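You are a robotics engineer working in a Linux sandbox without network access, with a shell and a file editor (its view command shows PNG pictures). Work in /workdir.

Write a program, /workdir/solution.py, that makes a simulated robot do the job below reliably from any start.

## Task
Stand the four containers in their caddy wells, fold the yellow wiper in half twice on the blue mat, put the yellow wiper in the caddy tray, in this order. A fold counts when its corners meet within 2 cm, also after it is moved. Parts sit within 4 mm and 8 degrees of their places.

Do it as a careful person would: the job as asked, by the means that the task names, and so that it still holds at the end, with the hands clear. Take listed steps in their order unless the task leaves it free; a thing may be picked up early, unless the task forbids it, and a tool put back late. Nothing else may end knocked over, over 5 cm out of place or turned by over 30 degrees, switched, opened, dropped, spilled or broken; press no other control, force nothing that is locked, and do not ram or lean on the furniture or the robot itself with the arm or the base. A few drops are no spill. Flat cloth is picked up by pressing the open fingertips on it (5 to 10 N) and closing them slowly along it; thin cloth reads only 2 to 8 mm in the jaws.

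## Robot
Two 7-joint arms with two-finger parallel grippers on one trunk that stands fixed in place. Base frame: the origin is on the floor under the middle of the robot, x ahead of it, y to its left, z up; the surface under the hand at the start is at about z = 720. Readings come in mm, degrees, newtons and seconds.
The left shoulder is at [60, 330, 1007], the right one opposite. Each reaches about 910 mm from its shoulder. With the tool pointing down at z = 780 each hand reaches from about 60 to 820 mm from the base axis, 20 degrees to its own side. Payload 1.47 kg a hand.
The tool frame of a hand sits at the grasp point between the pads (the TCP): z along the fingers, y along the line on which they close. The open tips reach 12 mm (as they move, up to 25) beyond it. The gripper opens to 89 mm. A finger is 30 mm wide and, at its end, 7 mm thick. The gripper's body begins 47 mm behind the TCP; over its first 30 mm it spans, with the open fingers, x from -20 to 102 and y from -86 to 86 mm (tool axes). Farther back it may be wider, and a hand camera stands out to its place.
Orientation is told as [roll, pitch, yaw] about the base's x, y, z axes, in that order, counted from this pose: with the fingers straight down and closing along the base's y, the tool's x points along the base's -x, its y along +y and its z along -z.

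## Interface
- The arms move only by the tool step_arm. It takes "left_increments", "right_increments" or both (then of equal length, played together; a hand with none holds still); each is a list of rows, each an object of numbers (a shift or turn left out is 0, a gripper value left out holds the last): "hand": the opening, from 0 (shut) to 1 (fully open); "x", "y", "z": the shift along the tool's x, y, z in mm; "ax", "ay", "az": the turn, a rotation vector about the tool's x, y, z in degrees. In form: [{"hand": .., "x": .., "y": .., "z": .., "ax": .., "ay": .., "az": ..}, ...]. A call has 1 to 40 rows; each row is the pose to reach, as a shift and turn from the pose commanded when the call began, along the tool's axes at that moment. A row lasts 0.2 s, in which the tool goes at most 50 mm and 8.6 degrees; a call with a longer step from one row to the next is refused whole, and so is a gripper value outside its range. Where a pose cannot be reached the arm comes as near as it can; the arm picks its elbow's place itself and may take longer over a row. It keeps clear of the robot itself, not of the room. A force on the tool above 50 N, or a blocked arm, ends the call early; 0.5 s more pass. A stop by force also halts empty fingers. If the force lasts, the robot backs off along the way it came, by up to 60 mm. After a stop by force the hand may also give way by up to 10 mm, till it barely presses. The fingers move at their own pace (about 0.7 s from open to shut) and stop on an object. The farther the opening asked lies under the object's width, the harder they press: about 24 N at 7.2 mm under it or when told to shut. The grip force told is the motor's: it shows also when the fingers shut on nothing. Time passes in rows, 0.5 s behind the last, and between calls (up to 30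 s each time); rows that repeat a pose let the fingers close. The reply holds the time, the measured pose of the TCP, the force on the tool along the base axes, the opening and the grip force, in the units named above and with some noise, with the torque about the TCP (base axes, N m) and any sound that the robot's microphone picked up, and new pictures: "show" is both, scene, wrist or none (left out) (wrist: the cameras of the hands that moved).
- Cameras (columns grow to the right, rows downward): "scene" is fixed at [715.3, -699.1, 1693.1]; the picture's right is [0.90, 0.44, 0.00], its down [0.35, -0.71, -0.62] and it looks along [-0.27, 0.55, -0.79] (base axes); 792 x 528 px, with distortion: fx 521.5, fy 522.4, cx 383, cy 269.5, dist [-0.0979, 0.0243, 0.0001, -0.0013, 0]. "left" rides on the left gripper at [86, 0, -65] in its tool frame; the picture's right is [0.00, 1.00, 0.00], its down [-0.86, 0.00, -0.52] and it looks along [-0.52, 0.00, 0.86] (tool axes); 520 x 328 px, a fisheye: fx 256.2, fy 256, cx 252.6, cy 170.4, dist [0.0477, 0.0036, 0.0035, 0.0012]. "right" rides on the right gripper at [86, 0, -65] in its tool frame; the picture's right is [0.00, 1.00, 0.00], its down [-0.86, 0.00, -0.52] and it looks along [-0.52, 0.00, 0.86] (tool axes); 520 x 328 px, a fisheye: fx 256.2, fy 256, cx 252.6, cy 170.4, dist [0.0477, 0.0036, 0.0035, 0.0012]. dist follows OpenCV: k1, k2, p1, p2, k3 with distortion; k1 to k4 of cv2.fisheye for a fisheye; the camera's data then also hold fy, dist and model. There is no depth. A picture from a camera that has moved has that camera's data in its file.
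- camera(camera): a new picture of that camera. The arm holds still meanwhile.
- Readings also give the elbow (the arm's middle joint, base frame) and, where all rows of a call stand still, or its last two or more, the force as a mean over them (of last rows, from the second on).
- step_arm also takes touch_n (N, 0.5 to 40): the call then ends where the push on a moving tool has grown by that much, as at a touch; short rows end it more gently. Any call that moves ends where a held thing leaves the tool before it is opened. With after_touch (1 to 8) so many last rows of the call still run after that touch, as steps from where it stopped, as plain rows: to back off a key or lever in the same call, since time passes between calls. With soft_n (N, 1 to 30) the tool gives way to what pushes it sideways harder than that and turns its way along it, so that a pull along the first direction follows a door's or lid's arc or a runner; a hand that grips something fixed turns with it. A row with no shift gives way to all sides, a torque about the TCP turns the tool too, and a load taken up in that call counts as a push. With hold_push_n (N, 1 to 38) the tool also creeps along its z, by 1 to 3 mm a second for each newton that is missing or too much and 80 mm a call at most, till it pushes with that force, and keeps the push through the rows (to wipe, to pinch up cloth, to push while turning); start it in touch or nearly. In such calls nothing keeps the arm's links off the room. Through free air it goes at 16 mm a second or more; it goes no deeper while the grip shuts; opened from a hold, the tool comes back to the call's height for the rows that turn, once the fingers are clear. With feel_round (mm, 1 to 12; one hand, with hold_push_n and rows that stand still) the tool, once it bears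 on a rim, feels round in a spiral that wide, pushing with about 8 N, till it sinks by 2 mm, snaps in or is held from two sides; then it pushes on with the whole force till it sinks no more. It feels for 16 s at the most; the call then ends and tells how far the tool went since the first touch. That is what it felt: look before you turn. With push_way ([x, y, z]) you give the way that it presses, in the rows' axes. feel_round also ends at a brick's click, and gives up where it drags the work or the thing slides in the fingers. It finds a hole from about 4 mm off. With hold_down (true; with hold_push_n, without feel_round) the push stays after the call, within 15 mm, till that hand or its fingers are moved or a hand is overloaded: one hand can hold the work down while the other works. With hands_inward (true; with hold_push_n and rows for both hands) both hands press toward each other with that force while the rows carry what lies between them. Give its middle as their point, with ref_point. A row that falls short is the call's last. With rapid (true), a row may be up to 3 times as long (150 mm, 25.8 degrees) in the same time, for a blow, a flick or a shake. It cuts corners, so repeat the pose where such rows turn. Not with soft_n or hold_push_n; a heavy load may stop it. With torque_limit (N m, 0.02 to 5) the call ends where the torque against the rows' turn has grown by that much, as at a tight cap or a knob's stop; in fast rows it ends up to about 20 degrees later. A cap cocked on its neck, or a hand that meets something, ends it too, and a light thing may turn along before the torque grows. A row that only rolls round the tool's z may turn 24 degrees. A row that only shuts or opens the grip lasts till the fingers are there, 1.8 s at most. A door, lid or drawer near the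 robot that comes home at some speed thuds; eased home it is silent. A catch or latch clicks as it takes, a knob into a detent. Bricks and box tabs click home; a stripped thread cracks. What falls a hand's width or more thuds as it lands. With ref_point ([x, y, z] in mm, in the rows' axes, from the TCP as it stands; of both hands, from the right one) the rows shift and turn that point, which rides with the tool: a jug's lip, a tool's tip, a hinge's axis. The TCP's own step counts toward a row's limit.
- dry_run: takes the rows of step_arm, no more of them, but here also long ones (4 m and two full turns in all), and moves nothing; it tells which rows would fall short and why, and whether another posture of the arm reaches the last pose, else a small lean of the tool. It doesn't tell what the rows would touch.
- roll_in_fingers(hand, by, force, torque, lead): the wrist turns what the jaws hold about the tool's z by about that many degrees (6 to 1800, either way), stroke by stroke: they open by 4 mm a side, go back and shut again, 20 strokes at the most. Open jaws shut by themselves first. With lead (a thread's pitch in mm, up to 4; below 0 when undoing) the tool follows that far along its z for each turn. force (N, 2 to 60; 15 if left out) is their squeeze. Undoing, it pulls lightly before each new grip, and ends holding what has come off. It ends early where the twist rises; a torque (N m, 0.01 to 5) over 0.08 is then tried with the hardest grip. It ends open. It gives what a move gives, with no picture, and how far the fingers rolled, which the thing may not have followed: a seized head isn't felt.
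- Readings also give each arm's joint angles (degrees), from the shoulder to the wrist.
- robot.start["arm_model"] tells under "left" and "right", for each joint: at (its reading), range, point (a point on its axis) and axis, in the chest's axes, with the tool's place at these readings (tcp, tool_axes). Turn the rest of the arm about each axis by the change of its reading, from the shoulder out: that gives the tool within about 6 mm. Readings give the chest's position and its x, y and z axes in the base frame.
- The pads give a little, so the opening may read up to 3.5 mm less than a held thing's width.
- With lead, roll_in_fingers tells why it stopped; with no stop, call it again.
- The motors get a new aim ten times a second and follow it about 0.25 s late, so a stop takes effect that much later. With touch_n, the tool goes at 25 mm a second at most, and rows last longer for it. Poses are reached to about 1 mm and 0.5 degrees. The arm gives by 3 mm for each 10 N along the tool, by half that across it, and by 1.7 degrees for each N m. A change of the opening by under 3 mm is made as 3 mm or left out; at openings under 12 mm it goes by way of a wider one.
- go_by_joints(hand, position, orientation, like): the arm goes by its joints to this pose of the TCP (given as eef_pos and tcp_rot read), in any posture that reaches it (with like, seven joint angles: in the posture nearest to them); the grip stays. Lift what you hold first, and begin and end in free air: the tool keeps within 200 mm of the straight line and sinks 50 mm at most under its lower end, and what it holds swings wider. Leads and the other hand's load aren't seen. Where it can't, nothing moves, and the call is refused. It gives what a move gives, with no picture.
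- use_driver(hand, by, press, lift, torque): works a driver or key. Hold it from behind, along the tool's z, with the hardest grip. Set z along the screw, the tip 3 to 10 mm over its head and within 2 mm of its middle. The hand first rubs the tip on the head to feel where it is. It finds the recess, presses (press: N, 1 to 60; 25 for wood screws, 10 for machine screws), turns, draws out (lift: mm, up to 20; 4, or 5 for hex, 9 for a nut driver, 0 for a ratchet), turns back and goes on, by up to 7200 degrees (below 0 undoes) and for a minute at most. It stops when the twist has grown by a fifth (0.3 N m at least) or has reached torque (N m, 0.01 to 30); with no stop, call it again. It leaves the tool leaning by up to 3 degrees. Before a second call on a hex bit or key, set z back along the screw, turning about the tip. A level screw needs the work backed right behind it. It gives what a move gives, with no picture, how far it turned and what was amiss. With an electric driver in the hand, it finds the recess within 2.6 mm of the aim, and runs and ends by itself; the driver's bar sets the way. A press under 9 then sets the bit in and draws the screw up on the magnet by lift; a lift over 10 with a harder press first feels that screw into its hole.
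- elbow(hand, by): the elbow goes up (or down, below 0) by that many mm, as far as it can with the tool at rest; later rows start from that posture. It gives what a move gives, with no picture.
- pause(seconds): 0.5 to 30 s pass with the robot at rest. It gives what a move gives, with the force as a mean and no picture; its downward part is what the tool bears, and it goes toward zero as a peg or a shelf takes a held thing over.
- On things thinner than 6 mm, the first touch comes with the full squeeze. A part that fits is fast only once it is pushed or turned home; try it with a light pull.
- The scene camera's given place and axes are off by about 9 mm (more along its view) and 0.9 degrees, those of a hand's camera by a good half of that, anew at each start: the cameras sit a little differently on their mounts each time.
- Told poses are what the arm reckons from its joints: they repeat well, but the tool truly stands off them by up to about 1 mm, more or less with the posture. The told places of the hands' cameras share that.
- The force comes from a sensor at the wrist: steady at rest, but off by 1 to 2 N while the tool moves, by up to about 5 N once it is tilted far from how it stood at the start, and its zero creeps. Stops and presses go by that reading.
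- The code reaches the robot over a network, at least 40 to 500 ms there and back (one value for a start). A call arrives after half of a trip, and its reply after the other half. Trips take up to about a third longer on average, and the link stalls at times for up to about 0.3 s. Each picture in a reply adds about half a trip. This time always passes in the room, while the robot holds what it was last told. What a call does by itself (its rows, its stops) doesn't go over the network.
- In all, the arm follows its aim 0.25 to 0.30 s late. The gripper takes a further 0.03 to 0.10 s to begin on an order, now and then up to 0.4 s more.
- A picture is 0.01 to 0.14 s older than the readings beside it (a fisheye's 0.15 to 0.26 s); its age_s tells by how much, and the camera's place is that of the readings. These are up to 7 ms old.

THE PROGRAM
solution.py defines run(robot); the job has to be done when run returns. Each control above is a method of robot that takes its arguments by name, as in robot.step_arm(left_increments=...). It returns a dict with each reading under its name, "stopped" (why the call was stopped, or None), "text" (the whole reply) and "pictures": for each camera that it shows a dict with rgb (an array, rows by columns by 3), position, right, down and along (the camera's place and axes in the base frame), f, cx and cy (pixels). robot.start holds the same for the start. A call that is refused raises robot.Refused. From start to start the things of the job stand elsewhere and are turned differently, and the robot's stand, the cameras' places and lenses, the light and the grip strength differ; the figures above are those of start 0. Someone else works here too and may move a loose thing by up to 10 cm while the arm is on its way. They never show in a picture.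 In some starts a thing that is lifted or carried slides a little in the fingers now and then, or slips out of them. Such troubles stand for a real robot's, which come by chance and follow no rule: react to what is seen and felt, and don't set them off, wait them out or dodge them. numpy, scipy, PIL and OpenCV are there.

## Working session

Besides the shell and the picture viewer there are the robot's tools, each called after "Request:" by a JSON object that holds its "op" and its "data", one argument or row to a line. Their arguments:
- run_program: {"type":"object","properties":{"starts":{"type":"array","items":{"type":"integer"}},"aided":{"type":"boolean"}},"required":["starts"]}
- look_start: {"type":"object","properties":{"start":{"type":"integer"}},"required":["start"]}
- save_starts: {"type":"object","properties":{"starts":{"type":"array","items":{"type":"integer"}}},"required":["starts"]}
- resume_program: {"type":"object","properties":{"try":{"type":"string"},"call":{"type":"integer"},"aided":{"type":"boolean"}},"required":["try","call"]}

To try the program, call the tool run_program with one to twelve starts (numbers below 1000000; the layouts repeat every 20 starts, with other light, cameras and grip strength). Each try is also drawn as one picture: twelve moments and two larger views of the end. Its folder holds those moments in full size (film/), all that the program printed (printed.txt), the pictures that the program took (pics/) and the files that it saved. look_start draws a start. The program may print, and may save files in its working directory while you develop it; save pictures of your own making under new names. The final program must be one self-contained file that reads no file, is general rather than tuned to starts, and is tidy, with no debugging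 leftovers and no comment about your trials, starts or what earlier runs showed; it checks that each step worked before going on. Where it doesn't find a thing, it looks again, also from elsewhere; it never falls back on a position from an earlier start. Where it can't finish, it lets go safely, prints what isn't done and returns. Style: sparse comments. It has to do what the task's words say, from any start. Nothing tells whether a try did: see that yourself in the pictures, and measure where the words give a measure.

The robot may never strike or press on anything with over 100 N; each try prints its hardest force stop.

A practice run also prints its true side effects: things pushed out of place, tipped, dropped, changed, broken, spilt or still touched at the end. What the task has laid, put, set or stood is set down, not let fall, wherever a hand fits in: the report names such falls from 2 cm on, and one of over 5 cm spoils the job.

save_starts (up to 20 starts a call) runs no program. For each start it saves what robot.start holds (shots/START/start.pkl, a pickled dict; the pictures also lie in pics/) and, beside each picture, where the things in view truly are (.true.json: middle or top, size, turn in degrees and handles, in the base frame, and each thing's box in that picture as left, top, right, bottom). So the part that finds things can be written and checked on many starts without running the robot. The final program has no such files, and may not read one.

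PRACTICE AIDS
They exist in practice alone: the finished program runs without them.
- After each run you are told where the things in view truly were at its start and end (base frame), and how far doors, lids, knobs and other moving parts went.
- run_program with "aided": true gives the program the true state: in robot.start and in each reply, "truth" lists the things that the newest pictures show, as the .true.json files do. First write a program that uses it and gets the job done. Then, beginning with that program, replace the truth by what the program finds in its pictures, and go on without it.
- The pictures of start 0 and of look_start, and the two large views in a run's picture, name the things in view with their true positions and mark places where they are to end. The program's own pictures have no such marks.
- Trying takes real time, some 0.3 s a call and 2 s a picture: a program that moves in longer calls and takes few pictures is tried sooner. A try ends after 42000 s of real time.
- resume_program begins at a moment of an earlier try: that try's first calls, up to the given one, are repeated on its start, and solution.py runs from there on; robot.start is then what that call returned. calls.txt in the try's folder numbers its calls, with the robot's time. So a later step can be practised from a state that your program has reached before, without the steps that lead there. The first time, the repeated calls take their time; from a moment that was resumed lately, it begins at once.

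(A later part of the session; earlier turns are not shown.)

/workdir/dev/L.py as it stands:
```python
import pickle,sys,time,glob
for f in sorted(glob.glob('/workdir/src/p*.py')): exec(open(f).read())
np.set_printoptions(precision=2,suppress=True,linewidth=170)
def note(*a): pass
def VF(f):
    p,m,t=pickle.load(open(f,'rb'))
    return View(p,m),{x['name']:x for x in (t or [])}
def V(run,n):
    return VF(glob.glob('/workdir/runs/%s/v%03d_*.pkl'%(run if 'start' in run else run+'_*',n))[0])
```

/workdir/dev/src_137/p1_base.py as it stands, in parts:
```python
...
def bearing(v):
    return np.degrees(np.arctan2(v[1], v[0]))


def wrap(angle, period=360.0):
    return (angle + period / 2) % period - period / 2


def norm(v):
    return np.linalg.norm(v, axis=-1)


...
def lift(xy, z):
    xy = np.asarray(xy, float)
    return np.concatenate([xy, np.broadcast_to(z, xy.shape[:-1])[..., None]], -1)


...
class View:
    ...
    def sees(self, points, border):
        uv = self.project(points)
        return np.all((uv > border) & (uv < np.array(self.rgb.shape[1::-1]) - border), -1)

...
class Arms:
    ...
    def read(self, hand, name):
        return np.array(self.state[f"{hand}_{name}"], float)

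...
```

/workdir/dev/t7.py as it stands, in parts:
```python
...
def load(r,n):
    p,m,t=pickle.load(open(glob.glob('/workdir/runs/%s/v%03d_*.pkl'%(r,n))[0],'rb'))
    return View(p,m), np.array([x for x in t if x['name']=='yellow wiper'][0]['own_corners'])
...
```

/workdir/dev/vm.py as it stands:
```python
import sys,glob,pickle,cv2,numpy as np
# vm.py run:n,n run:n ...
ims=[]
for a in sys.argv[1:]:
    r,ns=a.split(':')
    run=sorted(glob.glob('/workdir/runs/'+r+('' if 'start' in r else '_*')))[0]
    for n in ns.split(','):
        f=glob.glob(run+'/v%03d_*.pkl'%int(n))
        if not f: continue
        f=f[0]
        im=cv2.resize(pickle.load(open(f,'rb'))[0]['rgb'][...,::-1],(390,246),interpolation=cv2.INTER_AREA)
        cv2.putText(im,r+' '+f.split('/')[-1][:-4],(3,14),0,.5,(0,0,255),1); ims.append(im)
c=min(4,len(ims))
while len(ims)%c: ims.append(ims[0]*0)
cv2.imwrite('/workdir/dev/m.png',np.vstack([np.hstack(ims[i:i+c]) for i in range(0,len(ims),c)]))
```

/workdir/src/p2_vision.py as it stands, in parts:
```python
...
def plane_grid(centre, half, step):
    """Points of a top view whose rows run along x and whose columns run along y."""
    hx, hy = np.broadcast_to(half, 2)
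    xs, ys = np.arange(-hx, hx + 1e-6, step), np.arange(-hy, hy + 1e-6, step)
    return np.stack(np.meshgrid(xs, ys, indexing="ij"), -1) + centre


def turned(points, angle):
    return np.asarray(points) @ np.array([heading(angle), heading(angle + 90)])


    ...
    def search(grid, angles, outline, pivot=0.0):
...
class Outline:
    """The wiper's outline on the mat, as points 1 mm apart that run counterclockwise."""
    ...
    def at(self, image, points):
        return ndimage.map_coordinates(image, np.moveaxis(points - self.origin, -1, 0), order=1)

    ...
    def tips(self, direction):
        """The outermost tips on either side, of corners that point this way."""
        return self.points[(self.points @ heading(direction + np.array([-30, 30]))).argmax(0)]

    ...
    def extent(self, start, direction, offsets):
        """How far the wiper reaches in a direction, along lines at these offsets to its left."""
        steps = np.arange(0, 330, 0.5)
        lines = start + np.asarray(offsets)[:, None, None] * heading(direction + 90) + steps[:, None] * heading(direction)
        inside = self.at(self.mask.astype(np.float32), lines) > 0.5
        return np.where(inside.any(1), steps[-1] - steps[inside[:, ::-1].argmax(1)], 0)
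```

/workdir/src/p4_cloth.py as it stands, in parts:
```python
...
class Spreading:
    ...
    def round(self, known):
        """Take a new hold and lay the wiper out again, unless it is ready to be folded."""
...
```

```bash
cd /workdir; sed -n '1,/^CLOTH/p' runs/138_start38/log.txt | grep -v "elbow\|route" | cut -c1-200 | head -150
```

```text
survey {'left': array([-3.8,  3. , -8.3, -0.5, -0. , -0.2]), 'right': array([ 1. , -2.1, -1.4, -0.1, -0.2,  0.2])} 429.66 [ 370.5 -389.3    0. ]
  see lens fluid vial [306.  150.8] 0.89 ('v6', [1.0, 0.8])
  see swab canister [479.6 387.9] 0.87 ('v6', [-0.4, -0.1])
  see duster can [273.  333.9] 0.96 ('v6', [1.0, -0.1])
  see rinse bottle [528.1 176.7] 0.93 ('v6', [-0.9, 0.7])
STAND lens fluid vial 22.80
  see duster can [198.9 252.7] 0.38 ('v7', [-73.1, -81.3])
  over lens fluid vial [305.  150.8] 0.87 ('v7', [-0.0, 0.8])
  near lens fluid vial [304.8 151.8] 0.92 ('v8', [-0.2, 1.8]) yaw 270.00 gap 62.25
  grip right 22.80 27.2 [-0.1  0.  -0.2]
  sag 1
  sag 1
  caddy [ 0.2  0.  -0. ] 0.67
  down True [ 0.6  0.  -0.4  0.1 -0.1 -0.3] [0.  0.2 0. ]
STAND rinse bottle 57.80
  see swab canister [365.6 273.9] 0.00 ('v13', [-114.4, -114.1])
  over rinse bottle [527.6 176. ] 0.99 ('v13', [-1.4, 0.0])
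  near rinse bottle [527.9 176.3] 0.99 ('v14', [-1.1, 0.3]) yaw 270.00 gap 76.21
  grip right 48.80 21.4 [-0.1  0.4 -0.7]
  sag 0
  sag 0
  caddy [0.1 0.2 0.1] 0.30
  down True [ 0.3  0.1  0.1 -0.  -0.2  0.1] [-0.2 -0.2 -1.5]
STAND duster can 87.30
  see swab canister [476.5 387.7] 0.91 ('v19', [-3.5, -0.3])
  over duster can [271.8 335. ] 0.87 ('v19', [-0.2, 1.0])
  near duster can [271.5 335.6] 0.89 ('v20', [-0.5, 1.6]) yaw 270.00 gap 100.00
  grip right 40.90 22.5 [-0.2  0.3  0.1]
  sag 0
  SHORT stopped in row 6 (right hand): the held thing left the tool; the commanded pose is now the measured one [[380, 550, 1020, 180, 0, 0], [325, 166, 925, 270, 0, 0]] t 104.50
TROUBLE a move ended early (stopped in row 6 (right hand): the held thing left the tool; the comma [ 379.5  549.6 1020.5  180.1   -0.2   -0.2] [324.8 165.6 925.  270.1   0.1  -0.4] 104.50
  seated? duster can [-16. -16.] 0.00
  see duster can [306.6 225.7] 0.70 ('v24', [0.6, -0.3])
STAND duster can 118.20
  over duster can [306.1 227. ] 0.88 ('v25', [0.1, 1.0])
  near duster can [306.  227.4] 0.94 ('v26', [0.0, 1.4]) yaw 210.00 gap 100.00
  grip right 40.30 27.2 [-0.7  0.1 -0.1]
  sag 0
  sag 6
  sag 0
  set True 5.50 [ 0.  -0.1 -0.7]
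TROUBLE the duster can did not go into its well [ 380.2  550.  1018.8  180.1   -0.4   -0.1] [ 595.8 -225.8  899.5  319.7    0.1   -0.3] 157.80
  seated? duster can [-8.8 12.2] 0.41
  lying? duster can [ 529.4 -302.2] 72.00 0.16 ('v33', [-65.6, -75.2])
  see duster can [ 684.  -239.8] 0.69 ('v33', [89.0, -12.8])
STAND swab canister 170.70
  over swab canister [479.5 388.2] 0.94 ('v34', [-0.5, 0.2])
  near swab canister [479.6 387.8] 0.97 ('v35', [-0.4, -0.2]) yaw 180.00 gap 100.00
  grip left 32.00 21.9 [ 0.2  0.2 -0.7]
  sag 1
  set True 0.20 [0.  0.2 0. ]
  over swab canister [445.6 225.9] 0.97 ('v38', [-0.4, 0.9])
  near swab canister [445.5 226.2] 0.99 ('v39', [-0.5, 1.2]) yaw 270.00 gap 100.00
  grip right 32.00 22.0 [-0.1 -0.2  0.3]
  sag 0
  sag 24
  sag 0
  set True 39.80 [-0.1  1.6  0.7]
TROUBLE the swab canister did not go into its well [ 381.3  549.3 1019.   180.1    0.1   -0.1] [ 579.6 -210.3  900.4  240.    -0.2   -0.1] 229.60
  seated? swab canister [-16. -16.] 0.00
  lying? swab canister [ 564.4 -194.4] 103.00 1.00 ('v46', [0.4, -0.4])
STAND swab canister 239.70
  lying? swab canister [ 564.7 -193.8] 103.00 0.99 ('v47', [0.7, 0.2])
TROUBLE the swab canister is not in the fingers [ 380.4  550.1 1018.9  180.1    0.1   -0.1] [ 564.5 -194.2  781.6  102.8    0.1   -0.1] 253.50
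  seated? swab canister [-16. -16.] 0.00
  lying? swab canister [ 564.1 -194.3] 104.00 1.00 ('v49', [0.1, -0.3])
STAND swab canister 263.80
  lying? swab canister [ 564.5 -193.5] 103.00 1.00 ('v50', [0.5, 0.5])
TROUBLE the swab canister is not in the fingers [ 380.4  550.1 1018.9  180.1    0.1   -0.1] [ 564.  -193.6  781.4  102.9    0.1   -0.2] 276.00
  seated? swab canister [-16. -16.] 0.00
  lying? swab canister [ 564.1 -194.3] 104.00 1.00 ('v52', [0.1, -0.3])
STAND swab canister 286.20
  lying? swab canister [ 564.5 -193.5] 103.00 0.99 ('v53', [0.5, 0.5])
TROUBLE the swab canister is not in the fingers [ 380.4  550.1 1018.9  180.1    0.1   -0.1] [ 564.7 -193.5  781.1  102.9   -0.2    0. ] 298.40
  seated? swab canister [-16. -16.] 0.00
  lying? swab canister [ 565.2 -194.5] 103.00 1.00 ('v55', [1.2, -0.5])
STAND swab canister 311.40
  lying? swab canister [ 564.6 -194.7] 103.00 1.00 ('v56', [0.6, -0.7])
TROUBLE the swab canister is not in the fingers [ 380.4  550.1 1018.9  180.1    0.1   -0.1] [ 564.3 -195.2  778.8  102.9    0.5   -0.4] 323.60
  seated? swab canister [-16. -16.] 0.00
  lying? swab canister [ 564.1 -193.3] 104.00 1.00 ('v58', [0.1, 0.7])
STAND swab canister 336.80
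  lying? swab canister [ 563.5 -193.5] 104.00 1.00 ('v59', [-0.5, 0.5])
TROUBLE the swab canister is not in the fingers [ 380.4  550.1 1018.9  180.1    0.1   -0.1] [ 563.7 -193.8  777.5  103.9    0.1   -0.1] 349.40
  seated? swab canister [-16. -16.] 0.00
  lying? swab canister [ 564.4 -194.4] 103.00 1.00 ('v61', [0.4, -0.4])
STAND swab canister 361.30
  lying? swab canister [ 563.8 -193.7] 103.00 1.00 ('v62', [-0.2, 0.3])
  lying? swab canister [ 551.  -121.2] 90.00 1.00 ('v63', [-0.0, -0.2])
  see duster can [ 647.  -146.2] 0.52 ('v64', [15.0, 6.8])
  over swab canister [550.7 -85. ] 0.97 ('v64', [-0.3, 1.0])
  near swab canister [550.5 -84.1] 0.96 ('v65', [-0.5, 1.9]) yaw 310.00 gap 57.15
  grip right 32.30 22.3 [-0.3  0.  -0.4]
  sag 0
  sag 1
  caddy [ 2.   1.2 -2. ] 0.03
  down True [ 0.6 -0.2 -2.5 -0.  -0.3  0.1] [-0.5 -0.6  0. ]
STAND duster can 449.60
  over duster can [ 642.1 -196.8] 0.59 ('v70', [9.1, -43.8])
TROUBLE the duster can is not where it was seen [ 380.4  550.2 1018.9  180.1    0.1   -0.1] [ 684.4 -239.4  901.5  320.1    0.1    0.1] 452.10
  seated? duster can [-11.   21.5] 0.14
  lying? duster can [ 632.7 -155. ] 85.00 1.00 ('v72', [-0.3, -2.0])
STAND duster can 465.10
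  lying? duster can [ 632.7 -155. ] 84.00 1.00 ('v73', [-0.3, -2.0])
  lying? duster can [547.1  -2.3] 90.00 1.00 ('v74', [-0.9, -1.3])
  lying? duster can [547.5  -1.6] 90.00 1.00 ('v75', [-0.5, -0.6])
  SHORT stopped in row 22 (right hand): the held thing left the tool; the commanded pose is now the measured one [[382, 549, 1019, 180, 0, 0], [551, -28, 900, 259, 0, 0]] t 523.10
TROUBLE a move ended early (stopped in row 22 (right hand): the held thing left the tool; the comm [ 381.6  549.1 1018.6  180.1   -0.1    0.1] [550.7 -28.3 900.  258.7   0.2   0.1] 523.10
  seated? duster can [-16. -16.] 0.00
  lying? duster can [552.7 -22.9] 244.00 1.00 ('v77', [0.7, 4.1])
STAND duster can 542.20
  lying? duster can [551.7 -23.4] 244.00 1.00 ('v78', [-0.3, 3.6])
  lying? duster can [543.3 -29.7] 270.00 1.00 ('v79', [-0.7, 3.3])
  SHORT stopped in row 5 (right hand): the held thing left the tool; the commanded pose is now the measured one [[378, 550, 1022, 180, 0, 0], [550, -30, 778, 270, 0, 0]] t 583.50
TROUBLE a move ended early (stopped in row 5 (right hand): the held thing left the tool; the comma [ 378.3  549.7 1022.   180.     0.    -0.4] [550.4 -30.4 778.1 270.2  -0.1   0.3] 583.50
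  seated? duster can [-16. -16.] 0.00
  lying? duster can [551.5 -30.4] 270.00 1.00 ('v81', [-0.5, 3.6])
STAND duster can 604.70
  lying? duster can [551.1 -31.1] 270.00 1.00 ('v82', [-0.9, 2.9])
  SHORT right hand : row 6 (row 6: the arm is stretched; short by 11.0 mm and 0.0 degrees) [[378, 550, 1019, 180, 0, 0], [550, 11, 845, 270, -45, 0]] t 634.50
  over duster can [551.3 -50.1] 0.85 ('v83', [0.3, 1.9])
  near duster can [552.  -49.7] 0.88 ('v84', [1.0, 2.3]) yaw 210.00 gap 31.38
  grip right 40.90 23.7 [-0.7 -1.   0.2]
  sag 1
  sag 0
  caddy [ 1.8  2.8 -1.2] 0.09
  sag 0
  sag 0
  caddy [-0.5  0.3  0.1] 0.43
  down True [ 0.3  0.1  0.  -0.3  0.  -0.4] [ 0.  -0.6 -0.2]
  caddy [-1.   0.1  0.2] 0.62
  seated? duster can [ 0.5 -0.6] 0.92
  seated? lens fluid vial [0.3 0.1] 0.98
  seated? swab canister [-15.5   1.4] 0.24
  seated? rinse bottle [-19.1 -21.5] 0.31
  caddy [-0.6  0.   0. ] 0.63
  seated? swab canister [-21.  -10.3] 0.24
  seated? rinse bottle [0.2 0.2] 0.98
  caddy [0.2 0.9 0.1] 0.53
  seated? swab canister [-0.1  9.8] 0.24
  seated? swab canister [-16. -16.] 0.00
  seated? swab canister [-16. -16.] 0.00
  seated? swab canister [-1.4 21.4] 0.16
  seated? swab canister [11.5 13.1] 0.08
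  see swab canister [ 512.6 -485.7] 0.76 ('v99', [2.6, 2.3])
STAND swab canister 711.10
  over swab canister [ 511.6 -487.2] 0.97 ('v100', [1.6, 0.8])
  near swab canister [ 511.4 -487.4] 0.98 ('v101', [1.4, 0.6]) yaw 160.00 gap 67.13
  grip right 32.00 22.1 [-0.4 -0.5  0.3]
  sag 0
```

```bash
cd /workdir; python3 dev/vm.py 138_start38:32,33,44,45,46,47,62,63,64,68,69,99; python3 - <<'E'
exec(open('/workdir/dev/L.py').read())
for run in ('138_start38','138_start20'):
  last=None
  for f in sorted(glob.glob('/workdir/runs/%s/v*.pkl'%run)):
    v,t=VF(f)
    for k in t:
        if 'addy' in k and 'well' not in k and 'tray' not in k:
            c=(t[k].get('centre'),t[k].get('turn'),t[k].get('yaw'))
            if c!=last: print(run,f[-14:],k,t[k] if last is None else c)
            last=c
E
```

```text
138_start38 /v001_left.pkl wipe-down caddy {'name': 'wipe-down caddy', 'centre': [406.0, -390.0, 737.0], 'size': [234.0, 278.0, 34.0], 'yaw': -90.0, 'tilt': 0, 'foot_top_z': [720.0, 754.0]}
138_start38 v045_right.pkl wipe-down caddy ([430.0, -301.0, 737.0], None, -62.0)
138_start20 /v001_left.pkl wipe-down caddy {'name': 'wipe-down caddy', 'centre': [456.0, -290.0, 737.0], 'size': [234.0, 278.0, 34.0], 'yaw': -90.0, 'tilt': 0, 'foot_top_z': [720.0, 754.0]}
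138_start20 /v017_left.pkl wipe-down caddy ([456.0, -291.0, 737.0], None, -90.0)
138_start20 v028_right.pkl wipe-down caddy ([512.0, -241.0, 737.0], None, -66.0)
138_start20 /v049_left.pkl wipe-down caddy ([512.0, -242.0, 737.0], None, -66.0)
```

View /workdir/dev/m.png

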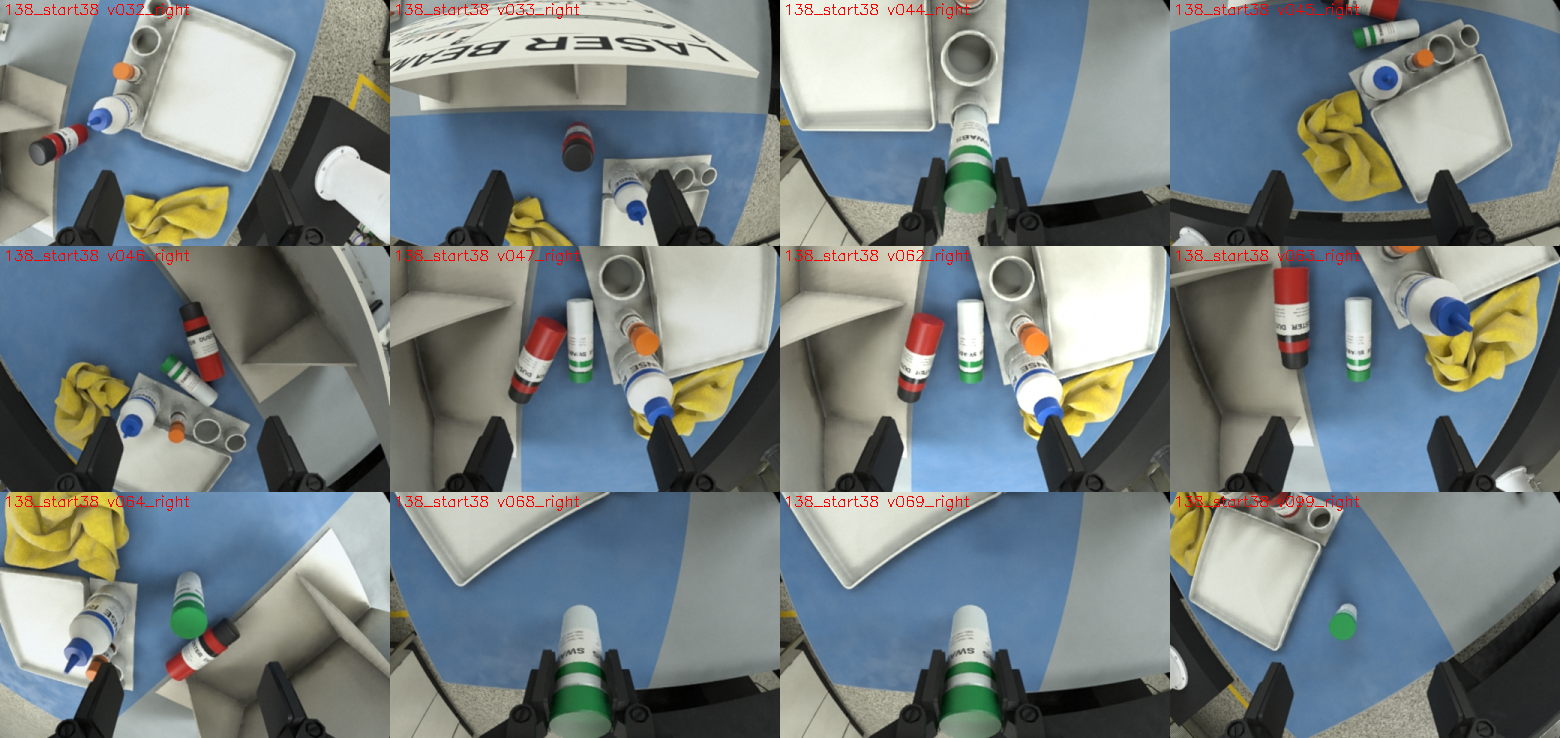

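```bash
cd /workdir; for s in 20 38 29 39 26 27; do echo == $s; grep -B9 -A3 "did not go into\|slipped\|left the tool" runs/138_start$s/log.txt | sed -n '1,/^CLOTH/p' | grep -v "elbow" | cut -c1-220 | head -42; done
```

```text
== 20
  over swab canister [629.7  16.8] 0.99 ('v21', [-0.3, -0.2])
  near swab canister [629.5  17.3] 1.00 ('v22', [-0.5, 0.3]) yaw 240.00 gap 22.36
  grip right 32.10 18.9 [0.  0.4 0.3]
  route [[629.0, 18.0, 872.0, 240.0, 0.0, 0.0], [600.0, -304.0, 872.0, 270.0, 0.0, 0.0], [560.0, -386.0, 872.0, 270.0, 0.0, 0.0]]
  sag 0
  sag 26
  route [[559.0, -387.0, 854.0, 270.0, 0.0, 0.0], [602.0, -336.0, 854.0, 295.0, 0.0, 0.0], [645.0, -285.0, 854.0, 320.0, 0.0, 0.0]]
  sag 0
  set True 30.50 [-0.2  0.4 -0.1]
TROUBLE the swab canister did not go into its well [ 383.4  550.8 1019.   179.6    0.1    0.2] [ 644.5 -285.   900.2  320.     0.     0.4] 138.70
  seated? swab canister [-16. -16.] 0.00
  see swab canister [ 645.6 -286.4] 0.83 ('v29', [-1.4, -0.4])
STAND swab canister 150.70
--
FLAT 965.30
  press {'left': (2.4, 746.1), 'right': (2.4, 746.5)}
  T fold hang [[533,318,741],[540,25,742],[540,22,740],[529,316,740]] d [293,4,294,5,296,291] 0.08
  T v100 strip_middle [[580,264,721],[290,201,721],[289,203,723],[580,264,723]] d [297,3,297,2,297,297] 0.52
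  rect [450.5 163.4] 11.92 [295.  147.5]
  LOCAL strip flaw 3.1 [[149,0,1],[-148,-1,1],[-149,1,3],[149,0,3]]
VARIANT 4.50
  press {'left': (5.2, 747.6), 'right': (3.2, 747.1)}
  SHORT stopped in row 1 (left hand): the held thing left the tool; the commanded pose is now the measured one [[439, 218, 762, 282, -1, 0], [463, 107, 764, 102, -1, 0]] t 1025.80
  press {'left': (6.0, 747.7), 'right': (4.3, 746.8)}
  LOCAL pinched v101 [[109,84,1],[-113,73,3],[-102,80,2],[106,86,2]]
  T v102 is_square [[394,236,722],[390,224,728],[402,235,725],[400,242,721]] d [14,17,8,9,9,22] 0.25
== 38
  caddy [0.1 0.2 0.1] 0.30
  down True [ 0.3  0.1  0.1 -0.  -0.2  0.1] [-0.2 -0.2 -1.5]
STAND duster can 87.30
  see swab canister [476.5 387.7] 0.91 ('v19', [-3.5, -0.3])
  over duster can [271.8 335. ] 0.87 ('v19', [-0.2, 1.0])
  near duster can [271.5 335.6] 0.89 ('v20', [-0.5, 1.6]) yaw 270.00 gap 100.00
  grip right 40.90 22.5 [-0.2  0.3  0.1]
  route [[272.0, 336.0, 878.0, 270.0, 0.0, 0.0], [391.0, -45.0, 986.0, 270.0, 0.0, 0.0], [510.0, -425.0, 986.0, 270.0, 0.0, 0.0]]
  sag 0
  SHORT stopped in row 6 (right hand): the held thing left the tool; the commanded pose is now the measured one [[380, 550, 1020, 180, 0, 0], [325, 166, 925, 270, 0, 0]] t 104.50
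TROUBLE a move ended early (stopped in row 6 (right hand): the held thing left the tool; the comma [ 379.5  549.6 1020.5  180.1   -0.2   -0.2] [324.8 165.6 925.  270.1   0.1  -0.4] 104.50
  seated? duster can [-16. -16.] 0.00
  see duster can [306.6 225.7] 0.70 ('v24', [0.6, -0.3])
STAND duster can 118.20
  over duster can [306.1 227. ] 0.88 ('v25', [0.1, 1.0])
  near duster can [306.  227.4] 0.94 ('v26', [0.0, 1.4]) yaw 210.00 gap 100.00
  grip right 40.30 27.2 [-0.7  0.1 -0.1]
  route [[306.0, 227.0, 878.0, 210.0, 0.0, 0.0], [460.0, -399.0, 878.0, 240.0, 0.0, 0.0], [510.0, -425.0, 878.0, 270.0, 0.0, 0.0]]
  sag 0
  sag 6
  route [[510.0, -425.0, 860.0, 270.0, 0.0, 0.0], [580.0, -385.0, 860.0, 295.0, 0.0, 0.0], [595.0, -225.0, 860.0, 320.0, 0.0, 0.0]]
  sag 0
  set True 5.50 [ 0.  -0.1 -0.7]
TROUBLE the duster can did not go into its well [ 380.2  550.  1018.8  180.1   -0.4   -0.1] [ 595.8 -225.8  899.5  319.7    0.1   -0.3] 157.80
  seated? duster can [-8.8 12.2] 0.41
  lying? duster can [ 529.4 -302.2] 72.00 0.16 ('v33', [-65.6, -75.2])
  see duster can [ 684.  -239.8] 0.69 ('v33', [89.0, -12.8])
--
  over swab canister [445.6 225.9] 0.97 ('v38', [-0.4, 0.9])
  near swab canister [445.5 226.2] 0.99 ('v39', [-0.5, 1.2]) yaw 270.00 gap 100.00
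  grip right 32.00 22.0 [-0.1 -0.2  0.3]
  route [[445.0, 226.0, 872.0, 270.0, 0.0, 0.0], [430.0, -310.0, 872.0, 270.0, 0.0, 0.0], [510.0, -485.0, 872.0, 270.0, 0.0, 0.0]]
  sag 0
  sag 24
  route [[511.0, -485.0, 854.0, 270.0, 0.0, 0.0], [580.0, -318.0, 854.0, 255.0, 0.0, 0.0], [580.0, -210.0, 854.0, 240.0, 0.0, 0.0]]
  sag 0
  set True 39.80 [-0.1  1.6  0.7]
TROUBLE the swab canister did not go into its well [ 381.3  549.3 1019.   180.1    0.1   -0.1] [ 579.6 -210.3  900.4  240.    -0.2   -0.1] 229.60
  seated? swab canister [-16. -16.] 0.00
  lying? swab canister [ 564.4 -194.4] 103.00 1.00 ('v46', [0.4, -0.4])
STAND swab canister 239.70
--
== 29
  over duster can [407.3 232.2] 0.84 ('v7', [1.3, 0.2])
  near duster can [407.4 232.6] 0.90 ('v8', [1.4, 0.6]) yaw 210.00 gap 25.70
  grip right 40.30 25.2 [ 0.3 -0.3  0.3]
  route [[407.0, 233.0, 878.0, 210.0, 0.0, 0.0], [483.0, -46.0, 878.0, 240.0, 0.0, 0.0], [559.0, -326.0, 878.0, 270.0, 0.0, 0.0]]
  sag 0
  sag 6
  route [[559.0, -326.0, 860.0, 270.0, 0.0, 0.0], [602.0, -306.0, 860.0, 295.0, 0.0, 0.0], [644.0, -285.0, 860.0, 320.0, 0.0, 0.0]]
  sag 1
  set True 5.60 [ 0.4 -0.2  0.3]
TROUBLE the duster can did not go into its well [ 380.2  549.8 1019.3  180.     0.2    0. ] [ 644.2 -284.8  899.9  319.8    0.2    0. ] 59.70
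  seated? duster can [-6.7  4.3] 0.48
  lying? duster can [ 581.1 -316.5] 30.00 0.11 ('v15', [-65.9, -29.5])
  see duster can [ 573.5 -234.2] 0.68 ('v15', [-73.5, 52.8])
--
ROUND 15 t 875.00 {'left': np.float64(0.9258998317346663)}
  T v73 round [[411,9,721],[494,103,724],[586,360,745],[411,177,731]] d [125,274,254,168,393,111] 0.39
  BULK 70.61
  HOLD right [382.2 118. ] 167.48 0.68 span 0 true (3, [66.0, 113.0])
  press {'right': (6.7, 746.6)}
  press {'right': (8.7, 747.0)}
  press {'right': (0.9, 746.4)}
  SHORT stopped in row 19 (right hand): the held thing left the tool; the commanded pose is now the measured one [[448, 275, 1031, 82, 0, 0], [420, 20, 1027, 217, 0, 0]] t 921.40
TROUBLE the wiper slipped out 921.40
  DUMP  stopped in row 19 (right hand): the held thing left the tool; the commanded pose is now the measured one ['stopped in row 19 (right hand): the held thing left the tool; the commanded pose is now the measured one'
     left [ 448.5  275.3 1030.8   82.3   -0.3    0.4] [  0.4 -16.5   6.8 123.2   1.7  73.7 -91.2] [  26.9  323.8 1303. ] 2.30
     right [ 420.1   19.9 1026.9  217.3   -0.2   -0.1] [ 12.2   5.5  33.6 101.5  -3.   74.1   9.2] [ 124.1 -286.  1293.9] 0.00
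ROUND 16 t 934.90 {}
== 39
  over lens fluid vial [277.2 315.1] 0.86 ('v29', [-0.8, 2.1])
  near lens fluid vial [276.8 316.2] 0.91 ('v30', [-1.2, 3.2]) yaw 270.00 gap 100.00
  grip right 22.80 27.8 [ 0.1  0.3 -0.1]
  route [[277.0, 316.0, 867.0, 270.0, 0.0, 0.0], [394.0, -51.0, 975.0, 180.0, 0.0, 0.0], [510.0, -419.0, 975.0, 90.0, 0.0, 0.0]]
  sag 0
  sag 7
  route [[510.0, -418.0, 849.0, 90.0, 0.0, 0.0], [550.0, -412.0, 849.0, 90.0, 0.0, 0.0], [595.0, -285.0, 849.0, 320.0, 0.0, 0.0]]
  sag 0
  set True 8.50 [ 0.   0.2 -0.7]
TROUBLE the lens fluid vial did not go into its well [ 380.6  549.4 1021.4  179.8    0.2   -0.1] [ 595.  -285.1  900.7  319.9   -0.1    0.2] 175.70
  seated? lens fluid vial [ -5.2 -20.8] 0.26
  seated? lens fluid vial [-19.2   2.5] 0.28
  see lens fluid vial [ 599.3 -286.3] 0.84 ('v38', [0.3, 0.7])
== 26
  grip left 31.80 19.0 [-0.5 -0.1 -0.1]
  route [[481.0, 242.0, 824.0, 180.0, 0.0, 0.0], [470.0, 226.0, 824.0, 180.0, 0.0, 0.0], [460.0, 210.0, 824.0, 180.0, 0.0, 0.0]]
  sag 0
  set True -0.30 [-0.2  0.1  0.2]
  over swab canister [459.  211.3] 0.92 ('v29', [-0.0, 1.3])
  near swab canister [459.2 211.6] 0.97 ('v30', [0.2, 1.6]) yaw 270.00 gap 100.00
  grip right 31.80 18.5 [-0.1  0.4  0.2]
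  route [[459.0, 212.0, 872.0, 270.0, 0.0, 0.0], [484.0, -137.0, 980.0, 270.0, 0.0, 0.0], [509.0, -485.0, 980.0, 270.0, 0.0, 0.0]]
  sag 24
TROUBLE the swab canister slipped [ 381.1  548.3 1019.5  180.1    0.     0.1] [459.3 211.8 871.7 270.    0.3  -0.3] 158.70
  seated? swab canister [-16. -16.] 0.00
  see swab canister [461.3 211.2] 0.71 ('v34', [2.3, 2.2])
STAND swab canister 177.90
== 27
  sag 0
  set True 0.10 [0.  0.2 0.6]
  see duster can [387.3 157. ] 0.94 ('v11', [2.3, 1.0])
  see rinse bottle [606.7 230.5] 1.00 ('v11', [-0.3, -0.5])
  over lens fluid vial [554.9 136. ] 0.80 ('v11', [-0.1, 0.0])
  near lens fluid vial [554.9 136.4] 0.87 ('v12', [-0.1, 0.4]) yaw 280.00 gap 30.45
  grip right 22.90 27.6 [0.  0.2 0.4]
  route [[555.0, 137.0, 867.0, 280.0, 0.0, 0.0], [557.0, -91.0, 867.0, 275.0, 0.0, 0.0], [560.0, -319.0, 867.0, 270.0, 0.0, 0.0]]
  sag 0
  SHORT stopped in row 8 (right hand): the held thing left the tool; the commanded pose is now the measured one [[381, 549, 1020, 180, 0, 0], [560, -312, 867, 270, 0, 0]] t 78.00
TROUBLE a move ended early (stopped in row 8 (right hand): the held thing left the tool; the comma [ 380.8  549.2 1019.6  179.9    0.1    0.1] [ 560.1 -311.9  867.2  270.     0.2    0.1] 78.00
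  seated? lens fluid vial [-20. -20.] 0.24
  lying? lens fluid vial [ 560.6 -178. ] 91.00 0.98 ('v16', [-0.4, -2.0])
STAND duster can 90.00
  over duster can [384.2 157.4] 0.81 ('v17', [-0.8, 1.4])
  near duster can [384.5 157.2] 0.85 ('v18', [-0.5, 1.2]) yaw 270.00 gap 100.00
  grip right 40.70 22.6 [-0.2 -0.4  0.1]
  route [[384.0, 158.0, 878.0, 270.0, 0.0, 0.0], [472.0, -109.0, 878.0, 270.0, 0.0, 0.0], [559.0, -375.0, 878.0, 270.0, 0.0, 0.0]]
  sag 31
TROUBLE the duster can slipped [ 380.2  549.5 1019.7  179.8    0.1    0.1] [384.3 157.9 878.1 269.8  -0.1  -0.1] 104.80
  seated? duster can [-20.8  19.8] 0.22
  see duster can [386.3 155. ] 0.75 ('v22', [0.3, -0.0])
STAND duster can 124.20
```

```bash
cd /workdir; cat > dev/vf.py <<'E'
import sys,glob,pickle,cv2,numpy as np
ims=[]
for a in sys.argv[1:]:
    r,ns=a.split(':')
    run=sorted(glob.glob('/workdir/runs/'+r+('' if 'start' in r else '_*')))[0]
    for n in ns.split(','):
        f=glob.glob(run+'/v%03d_*.pkl'%int(n))[0]
        im=pickle.load(open(f,'rb'))[0]['rgb'][...,::-1].copy()
        cv2.putText(im,r+' '+f.split('/')[-1][:-4],(3,14),0,.5,(0,0,255),1); ims.append(im)
c=min(3,len(ims))
while len(ims)%c: ims.append(ims[0]*0)
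cv2.imwrite('/workdir/dev/m.png',np.vstack([np.hstack(ims[i:i+c]) for i in range(0,len(ims),c)]))
E
python3 dev/vf.py 138_start34:80,81,82,83,85,53,54,88,89
```

```text
(no output)
```

View /workdir/dev/m.png

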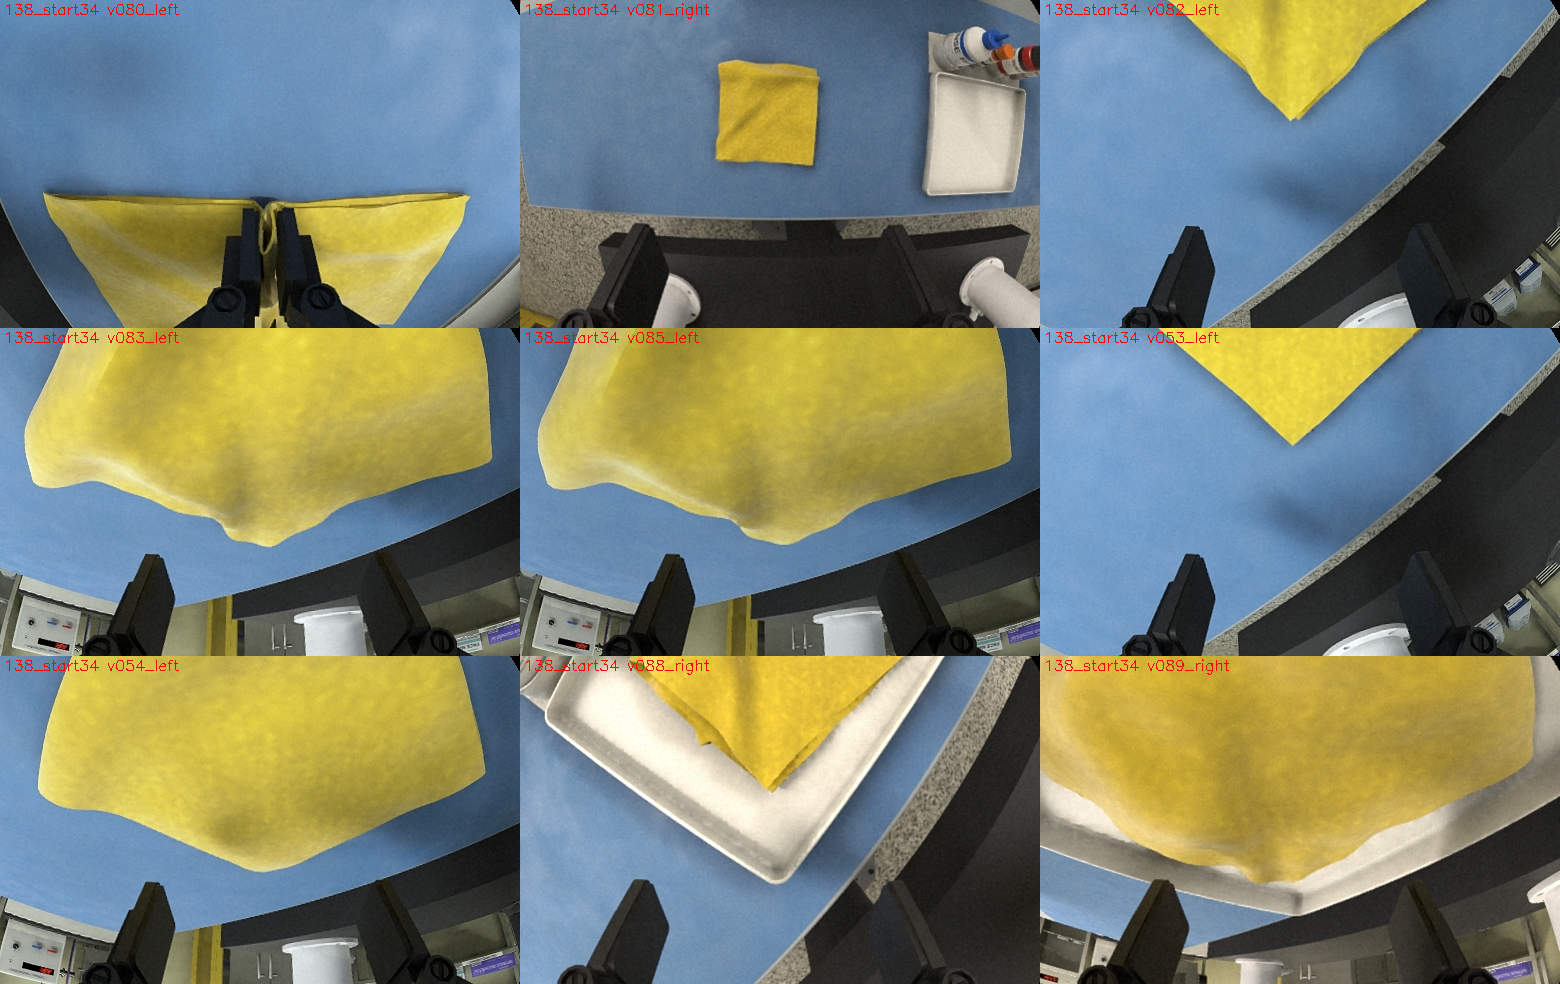

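```bash
cd /workdir; cat > dev/t15.py <<'E'
exec(open('dev/L.py').read())
import re,os
def profile(above,low,tip,diag,ground,near):
    top=Outline(above,tip,near,ground); seen=Outline(low,tip,near,ground)
    o=low.origin[:2]; H=low.origin[2]-ground
    tip=top.tips(diag).mean(0)
    i=norm(top.points-tip).argmin()
    out=[]
    for s in range(-70,71,10):
        p=top.points[(i+s)%len(top.points)]
        e=seen.extent(o,bearing(p-o),[0])[0]
        out.append((1-norm(p-o)/max(e,1))*H)
    return np.array(out)
for log in sorted(glob.glob('runs/1[23]*/log.txt')):
    run=log.split('/')[1]
    if int(run[:3])<127: continue
    diag=None
    for l in open(log):
        m=re.search(r'diagonal ([\d.]+)',l)
        if m: diag=float(m.group(1))
        m=re.search(r'MEASURE v(\d+) fan ([\d.]+) curl ([-\d.]+) true (.*)',l)
        if m:
            n=int(m.group(1)); above,t=V(run,n-1); low,_=V(run,n)
            if 'yellow wiper' not in t: continue
            C=np.array(t['yellow wiper']['own_corners']); tip=np.median(C[:,:2],0)
            tray=tip[1]<-100 and 'right' in glob.glob('runs/%s/v%03d*'%(run,n))[0]
            try: p=profile(above,low,tip,diag,725 if tray else 721,100)
            except Exception as e: print(run,n,e); continue
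            print(run,n,'T' if tray else ' ',' '.join('%3d'%x for x in p),'| %4.1f'%min(p[:6].max(),p[9:].max()),'true',round(norm(C[:,None]-C).max()),C[:,2]-720)
E
python3 dev/t15.py
```

```text
127_start10 63     1   0   1   1   1   1   4   2   5  -1   0   0   1   3   2 |  1.7 true 29 [1. 2. 8. 2.]
127_start12 60     5   4   4   4   3   5   5   5   8  11  12  10   9   7   6 |  5.9 true 15 [2. 1. 7. 1.]
127_start12 65 T  31  39  46  53  61  69  76  76  71  64  56  48  40  32  23 | 65.0 true 12 [ 6.  6. 10.  5.]
127_start14 60     5   4   4   4   5   6   7   7   9  10   9   7   5   2   2 |  6.6 true 11 [ 2.  4. 11.  1.]
127_start14 65 T -23223  18  25  33  41  50  58  60  54  48  40  31  24 -22039 -23584 | 48.3 true 9 [ 6.  8. 13.  5.]
127_start14 77     1   2   1   2   3   5   5   1   2   2   5   8   6   4   2 |  5.3 true 15 [4. 2. 6. 5.]
127_start14 82 T -23968  12  20  29  38  47  55  61  54  46  38  30  24 -21663 -23164 | 46.7 true 19 [12. 10. 11. 10.]
127_start16 53     4   6   7   7   6   4   0   0   2   0   1   6   7   5   3 |  7.6 true 29 [2. 1. 2. 1.]
127_start19 84     2   1  -1  -2  -2  -3   0   1   2   2   3   5   4   2   3 |  2.4 true 22 [4. 6. 1. 3.]
127_start6 56     4   4   5   5   5   8  11   5   5   6   7   7   5   4   3 |  7.4 true 24 [21.  1.  2.  8.]
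127_start6 61 T -22504  20  29  36  44  53  63  72  66  61  54  48  40  32  23 | 53.7 true 22 [23.  5.  6. 11.]
127_start9 52     6   7   4   2   1   1   1   2   1   0   0   0   0   0   0 |  0.6 true 38 [5. 1. 1. 1.]
131_start14 7     5   6   6   6   5   4   4   5   1  -3   2   6   3   4   3 |  6.1 true 33 [ 5.  1. 11.  1.]
131_start14 10     5   5   6   6   5   3   4   4   1  -3   0   2   3   4   3 |  4.1 true 28 [ 5.  1. 11.  1.]
131_start14 12     4   5   5   6   5   3   4   5   2   0  -2   1   3   4   3 |  4.5 true 28 [ 5.  1. 10.  1.]
132_start14 5     4   4   4   5   6   7   5   5   6  10  11  10  10   7   6 |  7.1 true 13 [6. 7. 8. 1.]
132_start14 8     4   4   4   5   7   7   4   5   6   9  11  10  10   8   6 |  7.4 true 14 [6. 7. 8. 1.]
132_start14 10     4   4   4   5   5   5   3   3   1   3   6   7   7   7   6 |  5.9 true 14 [4. 4. 5. 1.]
137_start21 50    15  13   9   9  10  11  13   6   3   4   7   5   2   2   3 |  7.3 true 17 [ 5. 15.  1.  3.]
137_start21 52    14  13   8   8   9  10  11   7   2   3   6   5   3   3   3 |  6.2 true 17 [ 4. 14.  1.  3.]
137_start21 54    14  13   8   8   9  10  11   6   2   3   5   5   2   2   3 |  5.8 true 17 [ 4. 14.  1.  3.]
137_start22 54     4   3   2   3   3   3   3   4   2   3   4   5   4   4   3 |  4.4 true 7 [3. 1. 7. 4.]
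137_start22 58 T   2   2   2   2   2   2   3   2   2   2   3   3   2   2   2 |  2.9 true 7 [ 7.  5. 11.  8.]
137_start22 72     6   6   7   6   7   6  12   9   3   0   0   0   2   2   2 |  2.6 true 26 [ 5.  1. 10.  4.]
137_start23 67     3   3   2   4   3   2   3   4   2   0   0   1   1   2   3 |  3.1 true 23 [3. 1. 1. 1.]
137_start24 57     4   3   3   3   3   2   2   4   4   2   2   2   3   3   2 |  3.6 true 18 [1. 2. 8. 5.]
137_start24 68     4   5   4   3   2   2   2   4   2   3   5   5   4   3   3 |  5.4 true 12 [2. 5. 4. 2.]
137_start24 72 T   2   3   3   4   5   5   5   4   6   6   5   5   5   3   2 |  5.9 true 7 [ 6. 11.  8.  7.]
137_start25 60     4   4   3   3   4   5   7   8   8   5   4   3   3   2   3 |  5.7 true 17 [ 1.  5. 16. 10.]
137_start25 62     4   4   4   4   3   4   6   7   7   4   3   4   4   3   2 |  4.6 true 13 [ 1.  5. 13.  9.]
137_start25 64     4   5   4   4   4   4   5   4   8   3   3   3   4   3   2 |  4.3 true 14 [ 1.  5. 13.  9.]
137_start28 59     4   4   3   3   1   0   1   0   3   3   3   5   6   5   5 |  4.8 true 19 [1. 1. 2. 1.]
137_start28 63 T   2   3   3   2   1   2   0   1   2   6   6   5   6   7   7 |  3.3 true 13 [6. 8. 9. 5.]
137_start28 78     4   5   5   4   4   9  12   9   6   7   7   5   4   4   3 |  7.3 true 25 [ 2. 15.  1.  3.]
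137_start31 52     9   9   7   4   2   4   6   9   8   5   4   7   6   5   5 |  7.9 true 12 [1. 7. 3. 2.]
137_start31 54    10  11   9   6   4   3   2   4   5   6   4   7   9   6   6 |  9.2 true 14 [1. 6. 3. 2.]
137_start31 58 T   9   9   6   4   3   4   4   7   7   5   4   7   6   5   4 |  7.1 true 12 [ 5. 12.  8.  6.]
137_start33 66     3   3   3   4   8   7   4   0   1   1  -1   3   5   4   5 |  5.6 true 34 [1. 2. 3. 9.]
137_start37 73     4   3   3   0   0   0   2   5   7   4   3   6   9   6   3 |  4.6 true 16 [10.  4.  1.  5.]
138_start20 89     7   5   5   4   2   2   4   1   1   2   4   5   5   3   2 |  5.9 true 8 [9. 1. 2. 4.]
138_start20 93 T   8   7   7   6   4   3   5   3   2   3   5   7   7   5   3 |  7.5 true 10 [15.  5.  6.  7.]
138_start20 104     5   3   3   5   3   0  -1   0   4   5   7   6   3   6   5 |  5.2 true 22 [2. 8. 5. 1.]
138_start26 53     2   3   2   1   5  13  19  16   6   3   4   5   4   3   3 |  5.2 true 29 [ 1.  1. 26.  5.]
138_start26 55     3   4   3   3   7  12  15  13   5   2   4   6   5   3   4 |  6.2 true 20 [ 1.  1. 18.  5.]
138_start26 57     3   4   3   3   6  11  15  13   5   2   4   6   5   4   3 |  6.2 true 20 [ 1.  1. 18.  5.]
138_start27 68     7   7   4   3   3   5   9  14   7   4   5   5   6   5   3 |  6.4 true 18 [ 2.  1. 19.  4.]
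138_start27 70     8   7   6   4   5   6   9  12   6   4   5   6   6   5   3 |  6.5 true 17 [ 2.  1. 18.  4.]
138_start27 72     7   7   5   3   4   5   9  12   5   4   5   5   6   4   3 |  6.5 true 16 [ 2.  1. 17.  4.]
138_start27 76 T   6   6   4   3   3   5   9  13   7   4   4   5   5   4   3 |  5.9 true 17 [ 7.  5. 21.  8.]
138_start27 98     9  12  13  12  13  14  16  11   7   8   6   5   8   5   4 |  8.3 true 23 [ 1. 18.  2.  1.]
138_start30 77     5   5   5   5   7   7   4   6   8   6   5   5   6   5   3 |  6.5 true 18 [9. 4. 1. 3.]
138_start32 59     5   4   4   3   3   1   1   0   1   2   2   3   4   3   2 |  4.6 true 14 [2. 3. 7. 1.]
138_start32 63 T   3   3   3   3   2   2   0  -2   1   2   2   5   5   3   3 |  3.4 true 16 [ 7.  7. 16.  5.]
138_start33 78     4   4   2  11  15  12  10   5   0   0   1  -1   2   4   3 |  4.6 true 45 [21.  1.  5.  3.]
138_start34 54     4   4   4   4   4   4   2   0   0   3   4   3   3   3   3 |  4.2 true 8 [1. 2. 4. 1.]
138_start34 58 T   4   4   4   4   4   4   4   3   3   3   5   5   5   5   5 |  4.6 true 6 [6. 7. 9. 5.]
138_start34 71     4   3   3   4   3   3   5   6   5   5   8   9   8   7   5 |  4.2 true 20 [9. 8. 2. 2.]
138_start34 83     8   5   2   3   9   7   5   5   6   4   4   4   2   1   2 |  4.5 true 67 [1. 5. 7. 7.]
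138_start34 85     0   0  -2   3   2   5   3   2   5   4   3   4   3   1   1 |  4.5 true 67 [1. 5. 5. 5.]
138_start34 89 T  18  14  11   9  15  14  10   8   8   6   5   5   4   0   0 |  6.5 true 45 [ 5. 11. 14. 14.]
138_start36 55     4   3   2   1   1   1   2   2  11   8   5   4   3   3   5 |  5.0 true 28 [ 1.  3. 18.  5.]
138_start38 127     7   5   5   6   7   8   6   5   5   7   4   2   2   3   3 |  7.1 true 20 [1. 3. 8. 2.]
138_start38 131 T   8   6   5   4   5   7   8   6   5   8   8   5   4   4   3 |  8.3 true 14 [ 5.  8. 11.  7.]
138_start39 63     4   3   2   2   2   3   6   4   0   2   3   3   5   4   3 |  4.5 true 18 [2. 2. 2. 9.]
138_start39 82    11  11   9   9  10  10  11   8   7   4   4   6   7   5   3 |  7.3 true 15 [13. 14.  1.  3.]
138_start39 84    11  10   8   8   9   9   8   6   5   4   4   6   7   4   3 |  7.4 true 13 [11. 12.  1.  3.]
138_start39 88 T   8   7   5   6   7   7   8   5   9   5   4   3   5   5   4 |  5.7 true 18 [18. 18.  6.  8.]
```

```bash
cd /workdir; cat > dev/t16.py <<'E'
exec(open('dev/L.py').read())
import re,os
rows=[]
for log in sorted(glob.glob('runs/1[23]*/log.txt')):
    run=log.split('/')[1]
    if int(run[:3])<127: continue
    diag=None
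    for l in open(log):
        m=re.search(r'diagonal ([\d.]+)',l)
        if m: diag=float(m.group(1))
        m=re.search(r'MEASURE v(\d+) fan ([\d.]+) curl ([-\d.]+) true (.*)',l)
        if m:
            n=int(m.group(1)); above,t=V(run,n-1)
            if 'yellow wiper' not in t: continue
            C=np.array(t['yellow wiper']['own_corners']); tip=np.median(C[:,:2],0)
            tray=tip[1]<-100 and 'right' in glob.glob('runs/%s/v%03d*'%(run,n))[0]
            top=Outline(above,tip,100,725 if tray else 721); tip=top.tips(diag).mean(0)
            P=np.roll(top.points,-norm(top.points-tip).argmin(),0)
            k=10
            a,b=np.roll(P,-k,0)-P,P-np.roll(P,k,0)
            bend=wrap(bearing(a.T)-bearing(b.T))
            d=norm(P-tip); ok=above.sees(lift(P,721),25); ok=ok&np.roll(ok,k)&np.roll(ok,-k)
            idx=np.arange(len(P))
            s1=ok&(idx<100)&(d>24); s2=ok&(idx>len(P)-100)&(d>24)
            patch=top.at(top.shade,tip+turned(plane_grid([40,40],28,2.0),diag+135))
            rows.append((max(bend[s1].max(),bend[s2].max()),run,n,'T' if tray else ' ',np.round([bend[s1].max(),bend[s1].min(),bend[s2].max(),bend[s2].min()]),'shade %.3f'%patch.std(),'fan',m.group(2),'true',round(norm(C[:,None]-C).max())))
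for r in sorted(rows,key=lambda r:-r[0])[:22]: print(*r[1:])
E
python3 dev/t16.py
```

```text
138_start34 89 T [  6.  -6.  55. -29.] shade 0.547 fan 4.82 true 45
127_start9 52   [34. -5. 22. -6.] shade 0.241 fan 38.01 true 38
138_start33 78   [32. -2. 31.  0.] shade 0.202 fan 41.93 true 45
127_start14 82 T [ 20. -10.   5.  -6.] shade 0.081 fan 3.84 true 19
138_start34 83   [ 11. -14.  16. -15.] shade 1.269 fan 6.83 true 67
131_start14 7   [ 16. -19.   4.  -9.] shade 1.398 fan 27.37 true 33
132_start14 5   [ 16. -14.   6.  -6.] shade 1.281 fan 15.89 true 13
138_start34 85   [ 11. -15.  16. -17.] shade 1.341 fan 6.86 true 67
132_start14 10   [ 15. -15.   6.  -6.] shade 1.341 fan 16.39 true 14
137_start28 78   [ 15. -10.   0.  -3.] shade 1.206 fan 22.16 true 25
131_start14 12   [ 15. -15.   4.  -6.] shade 1.380 fan 26.67 true 28
137_start33 66   [ 10.  -9.  15. -19.] shade 0.335 fan 33.27 true 34
138_start27 98   [ 11.  -6.  13. -11.] shade 0.280 fan 20.36 true 23
138_start36 55   [12. -8.  4. -4.] shade 1.218 fan 19.24 true 28
137_start28 59   [  9. -11.  12.  -9.] shade 1.141 fan 7.56 true 19
138_start20 89   [ 11. -11.   0.   0.] shade 0.974 fan 4.70 true 8
132_start14 8   [ 11. -11.   6.  -6.] shade 1.245 fan 16.06 true 14
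127_start19 84   [11. -8.  6. -6.] shade 0.880 fan 19.01 true 22
131_start14 10   [ 11. -20.   4.  -7.] shade 1.303 fan 26.43 true 28
137_start23 67   [  6. -16.  10. -17.] shade 0.024 fan 29.27 true 23
137_start31 52   [  6. -11.  10. -11.] shade 1.259 fan 9.51 true 12
137_start31 54   [ 10. -14.   6.  -6.] shade 1.367 fan 15.55 true 14
```

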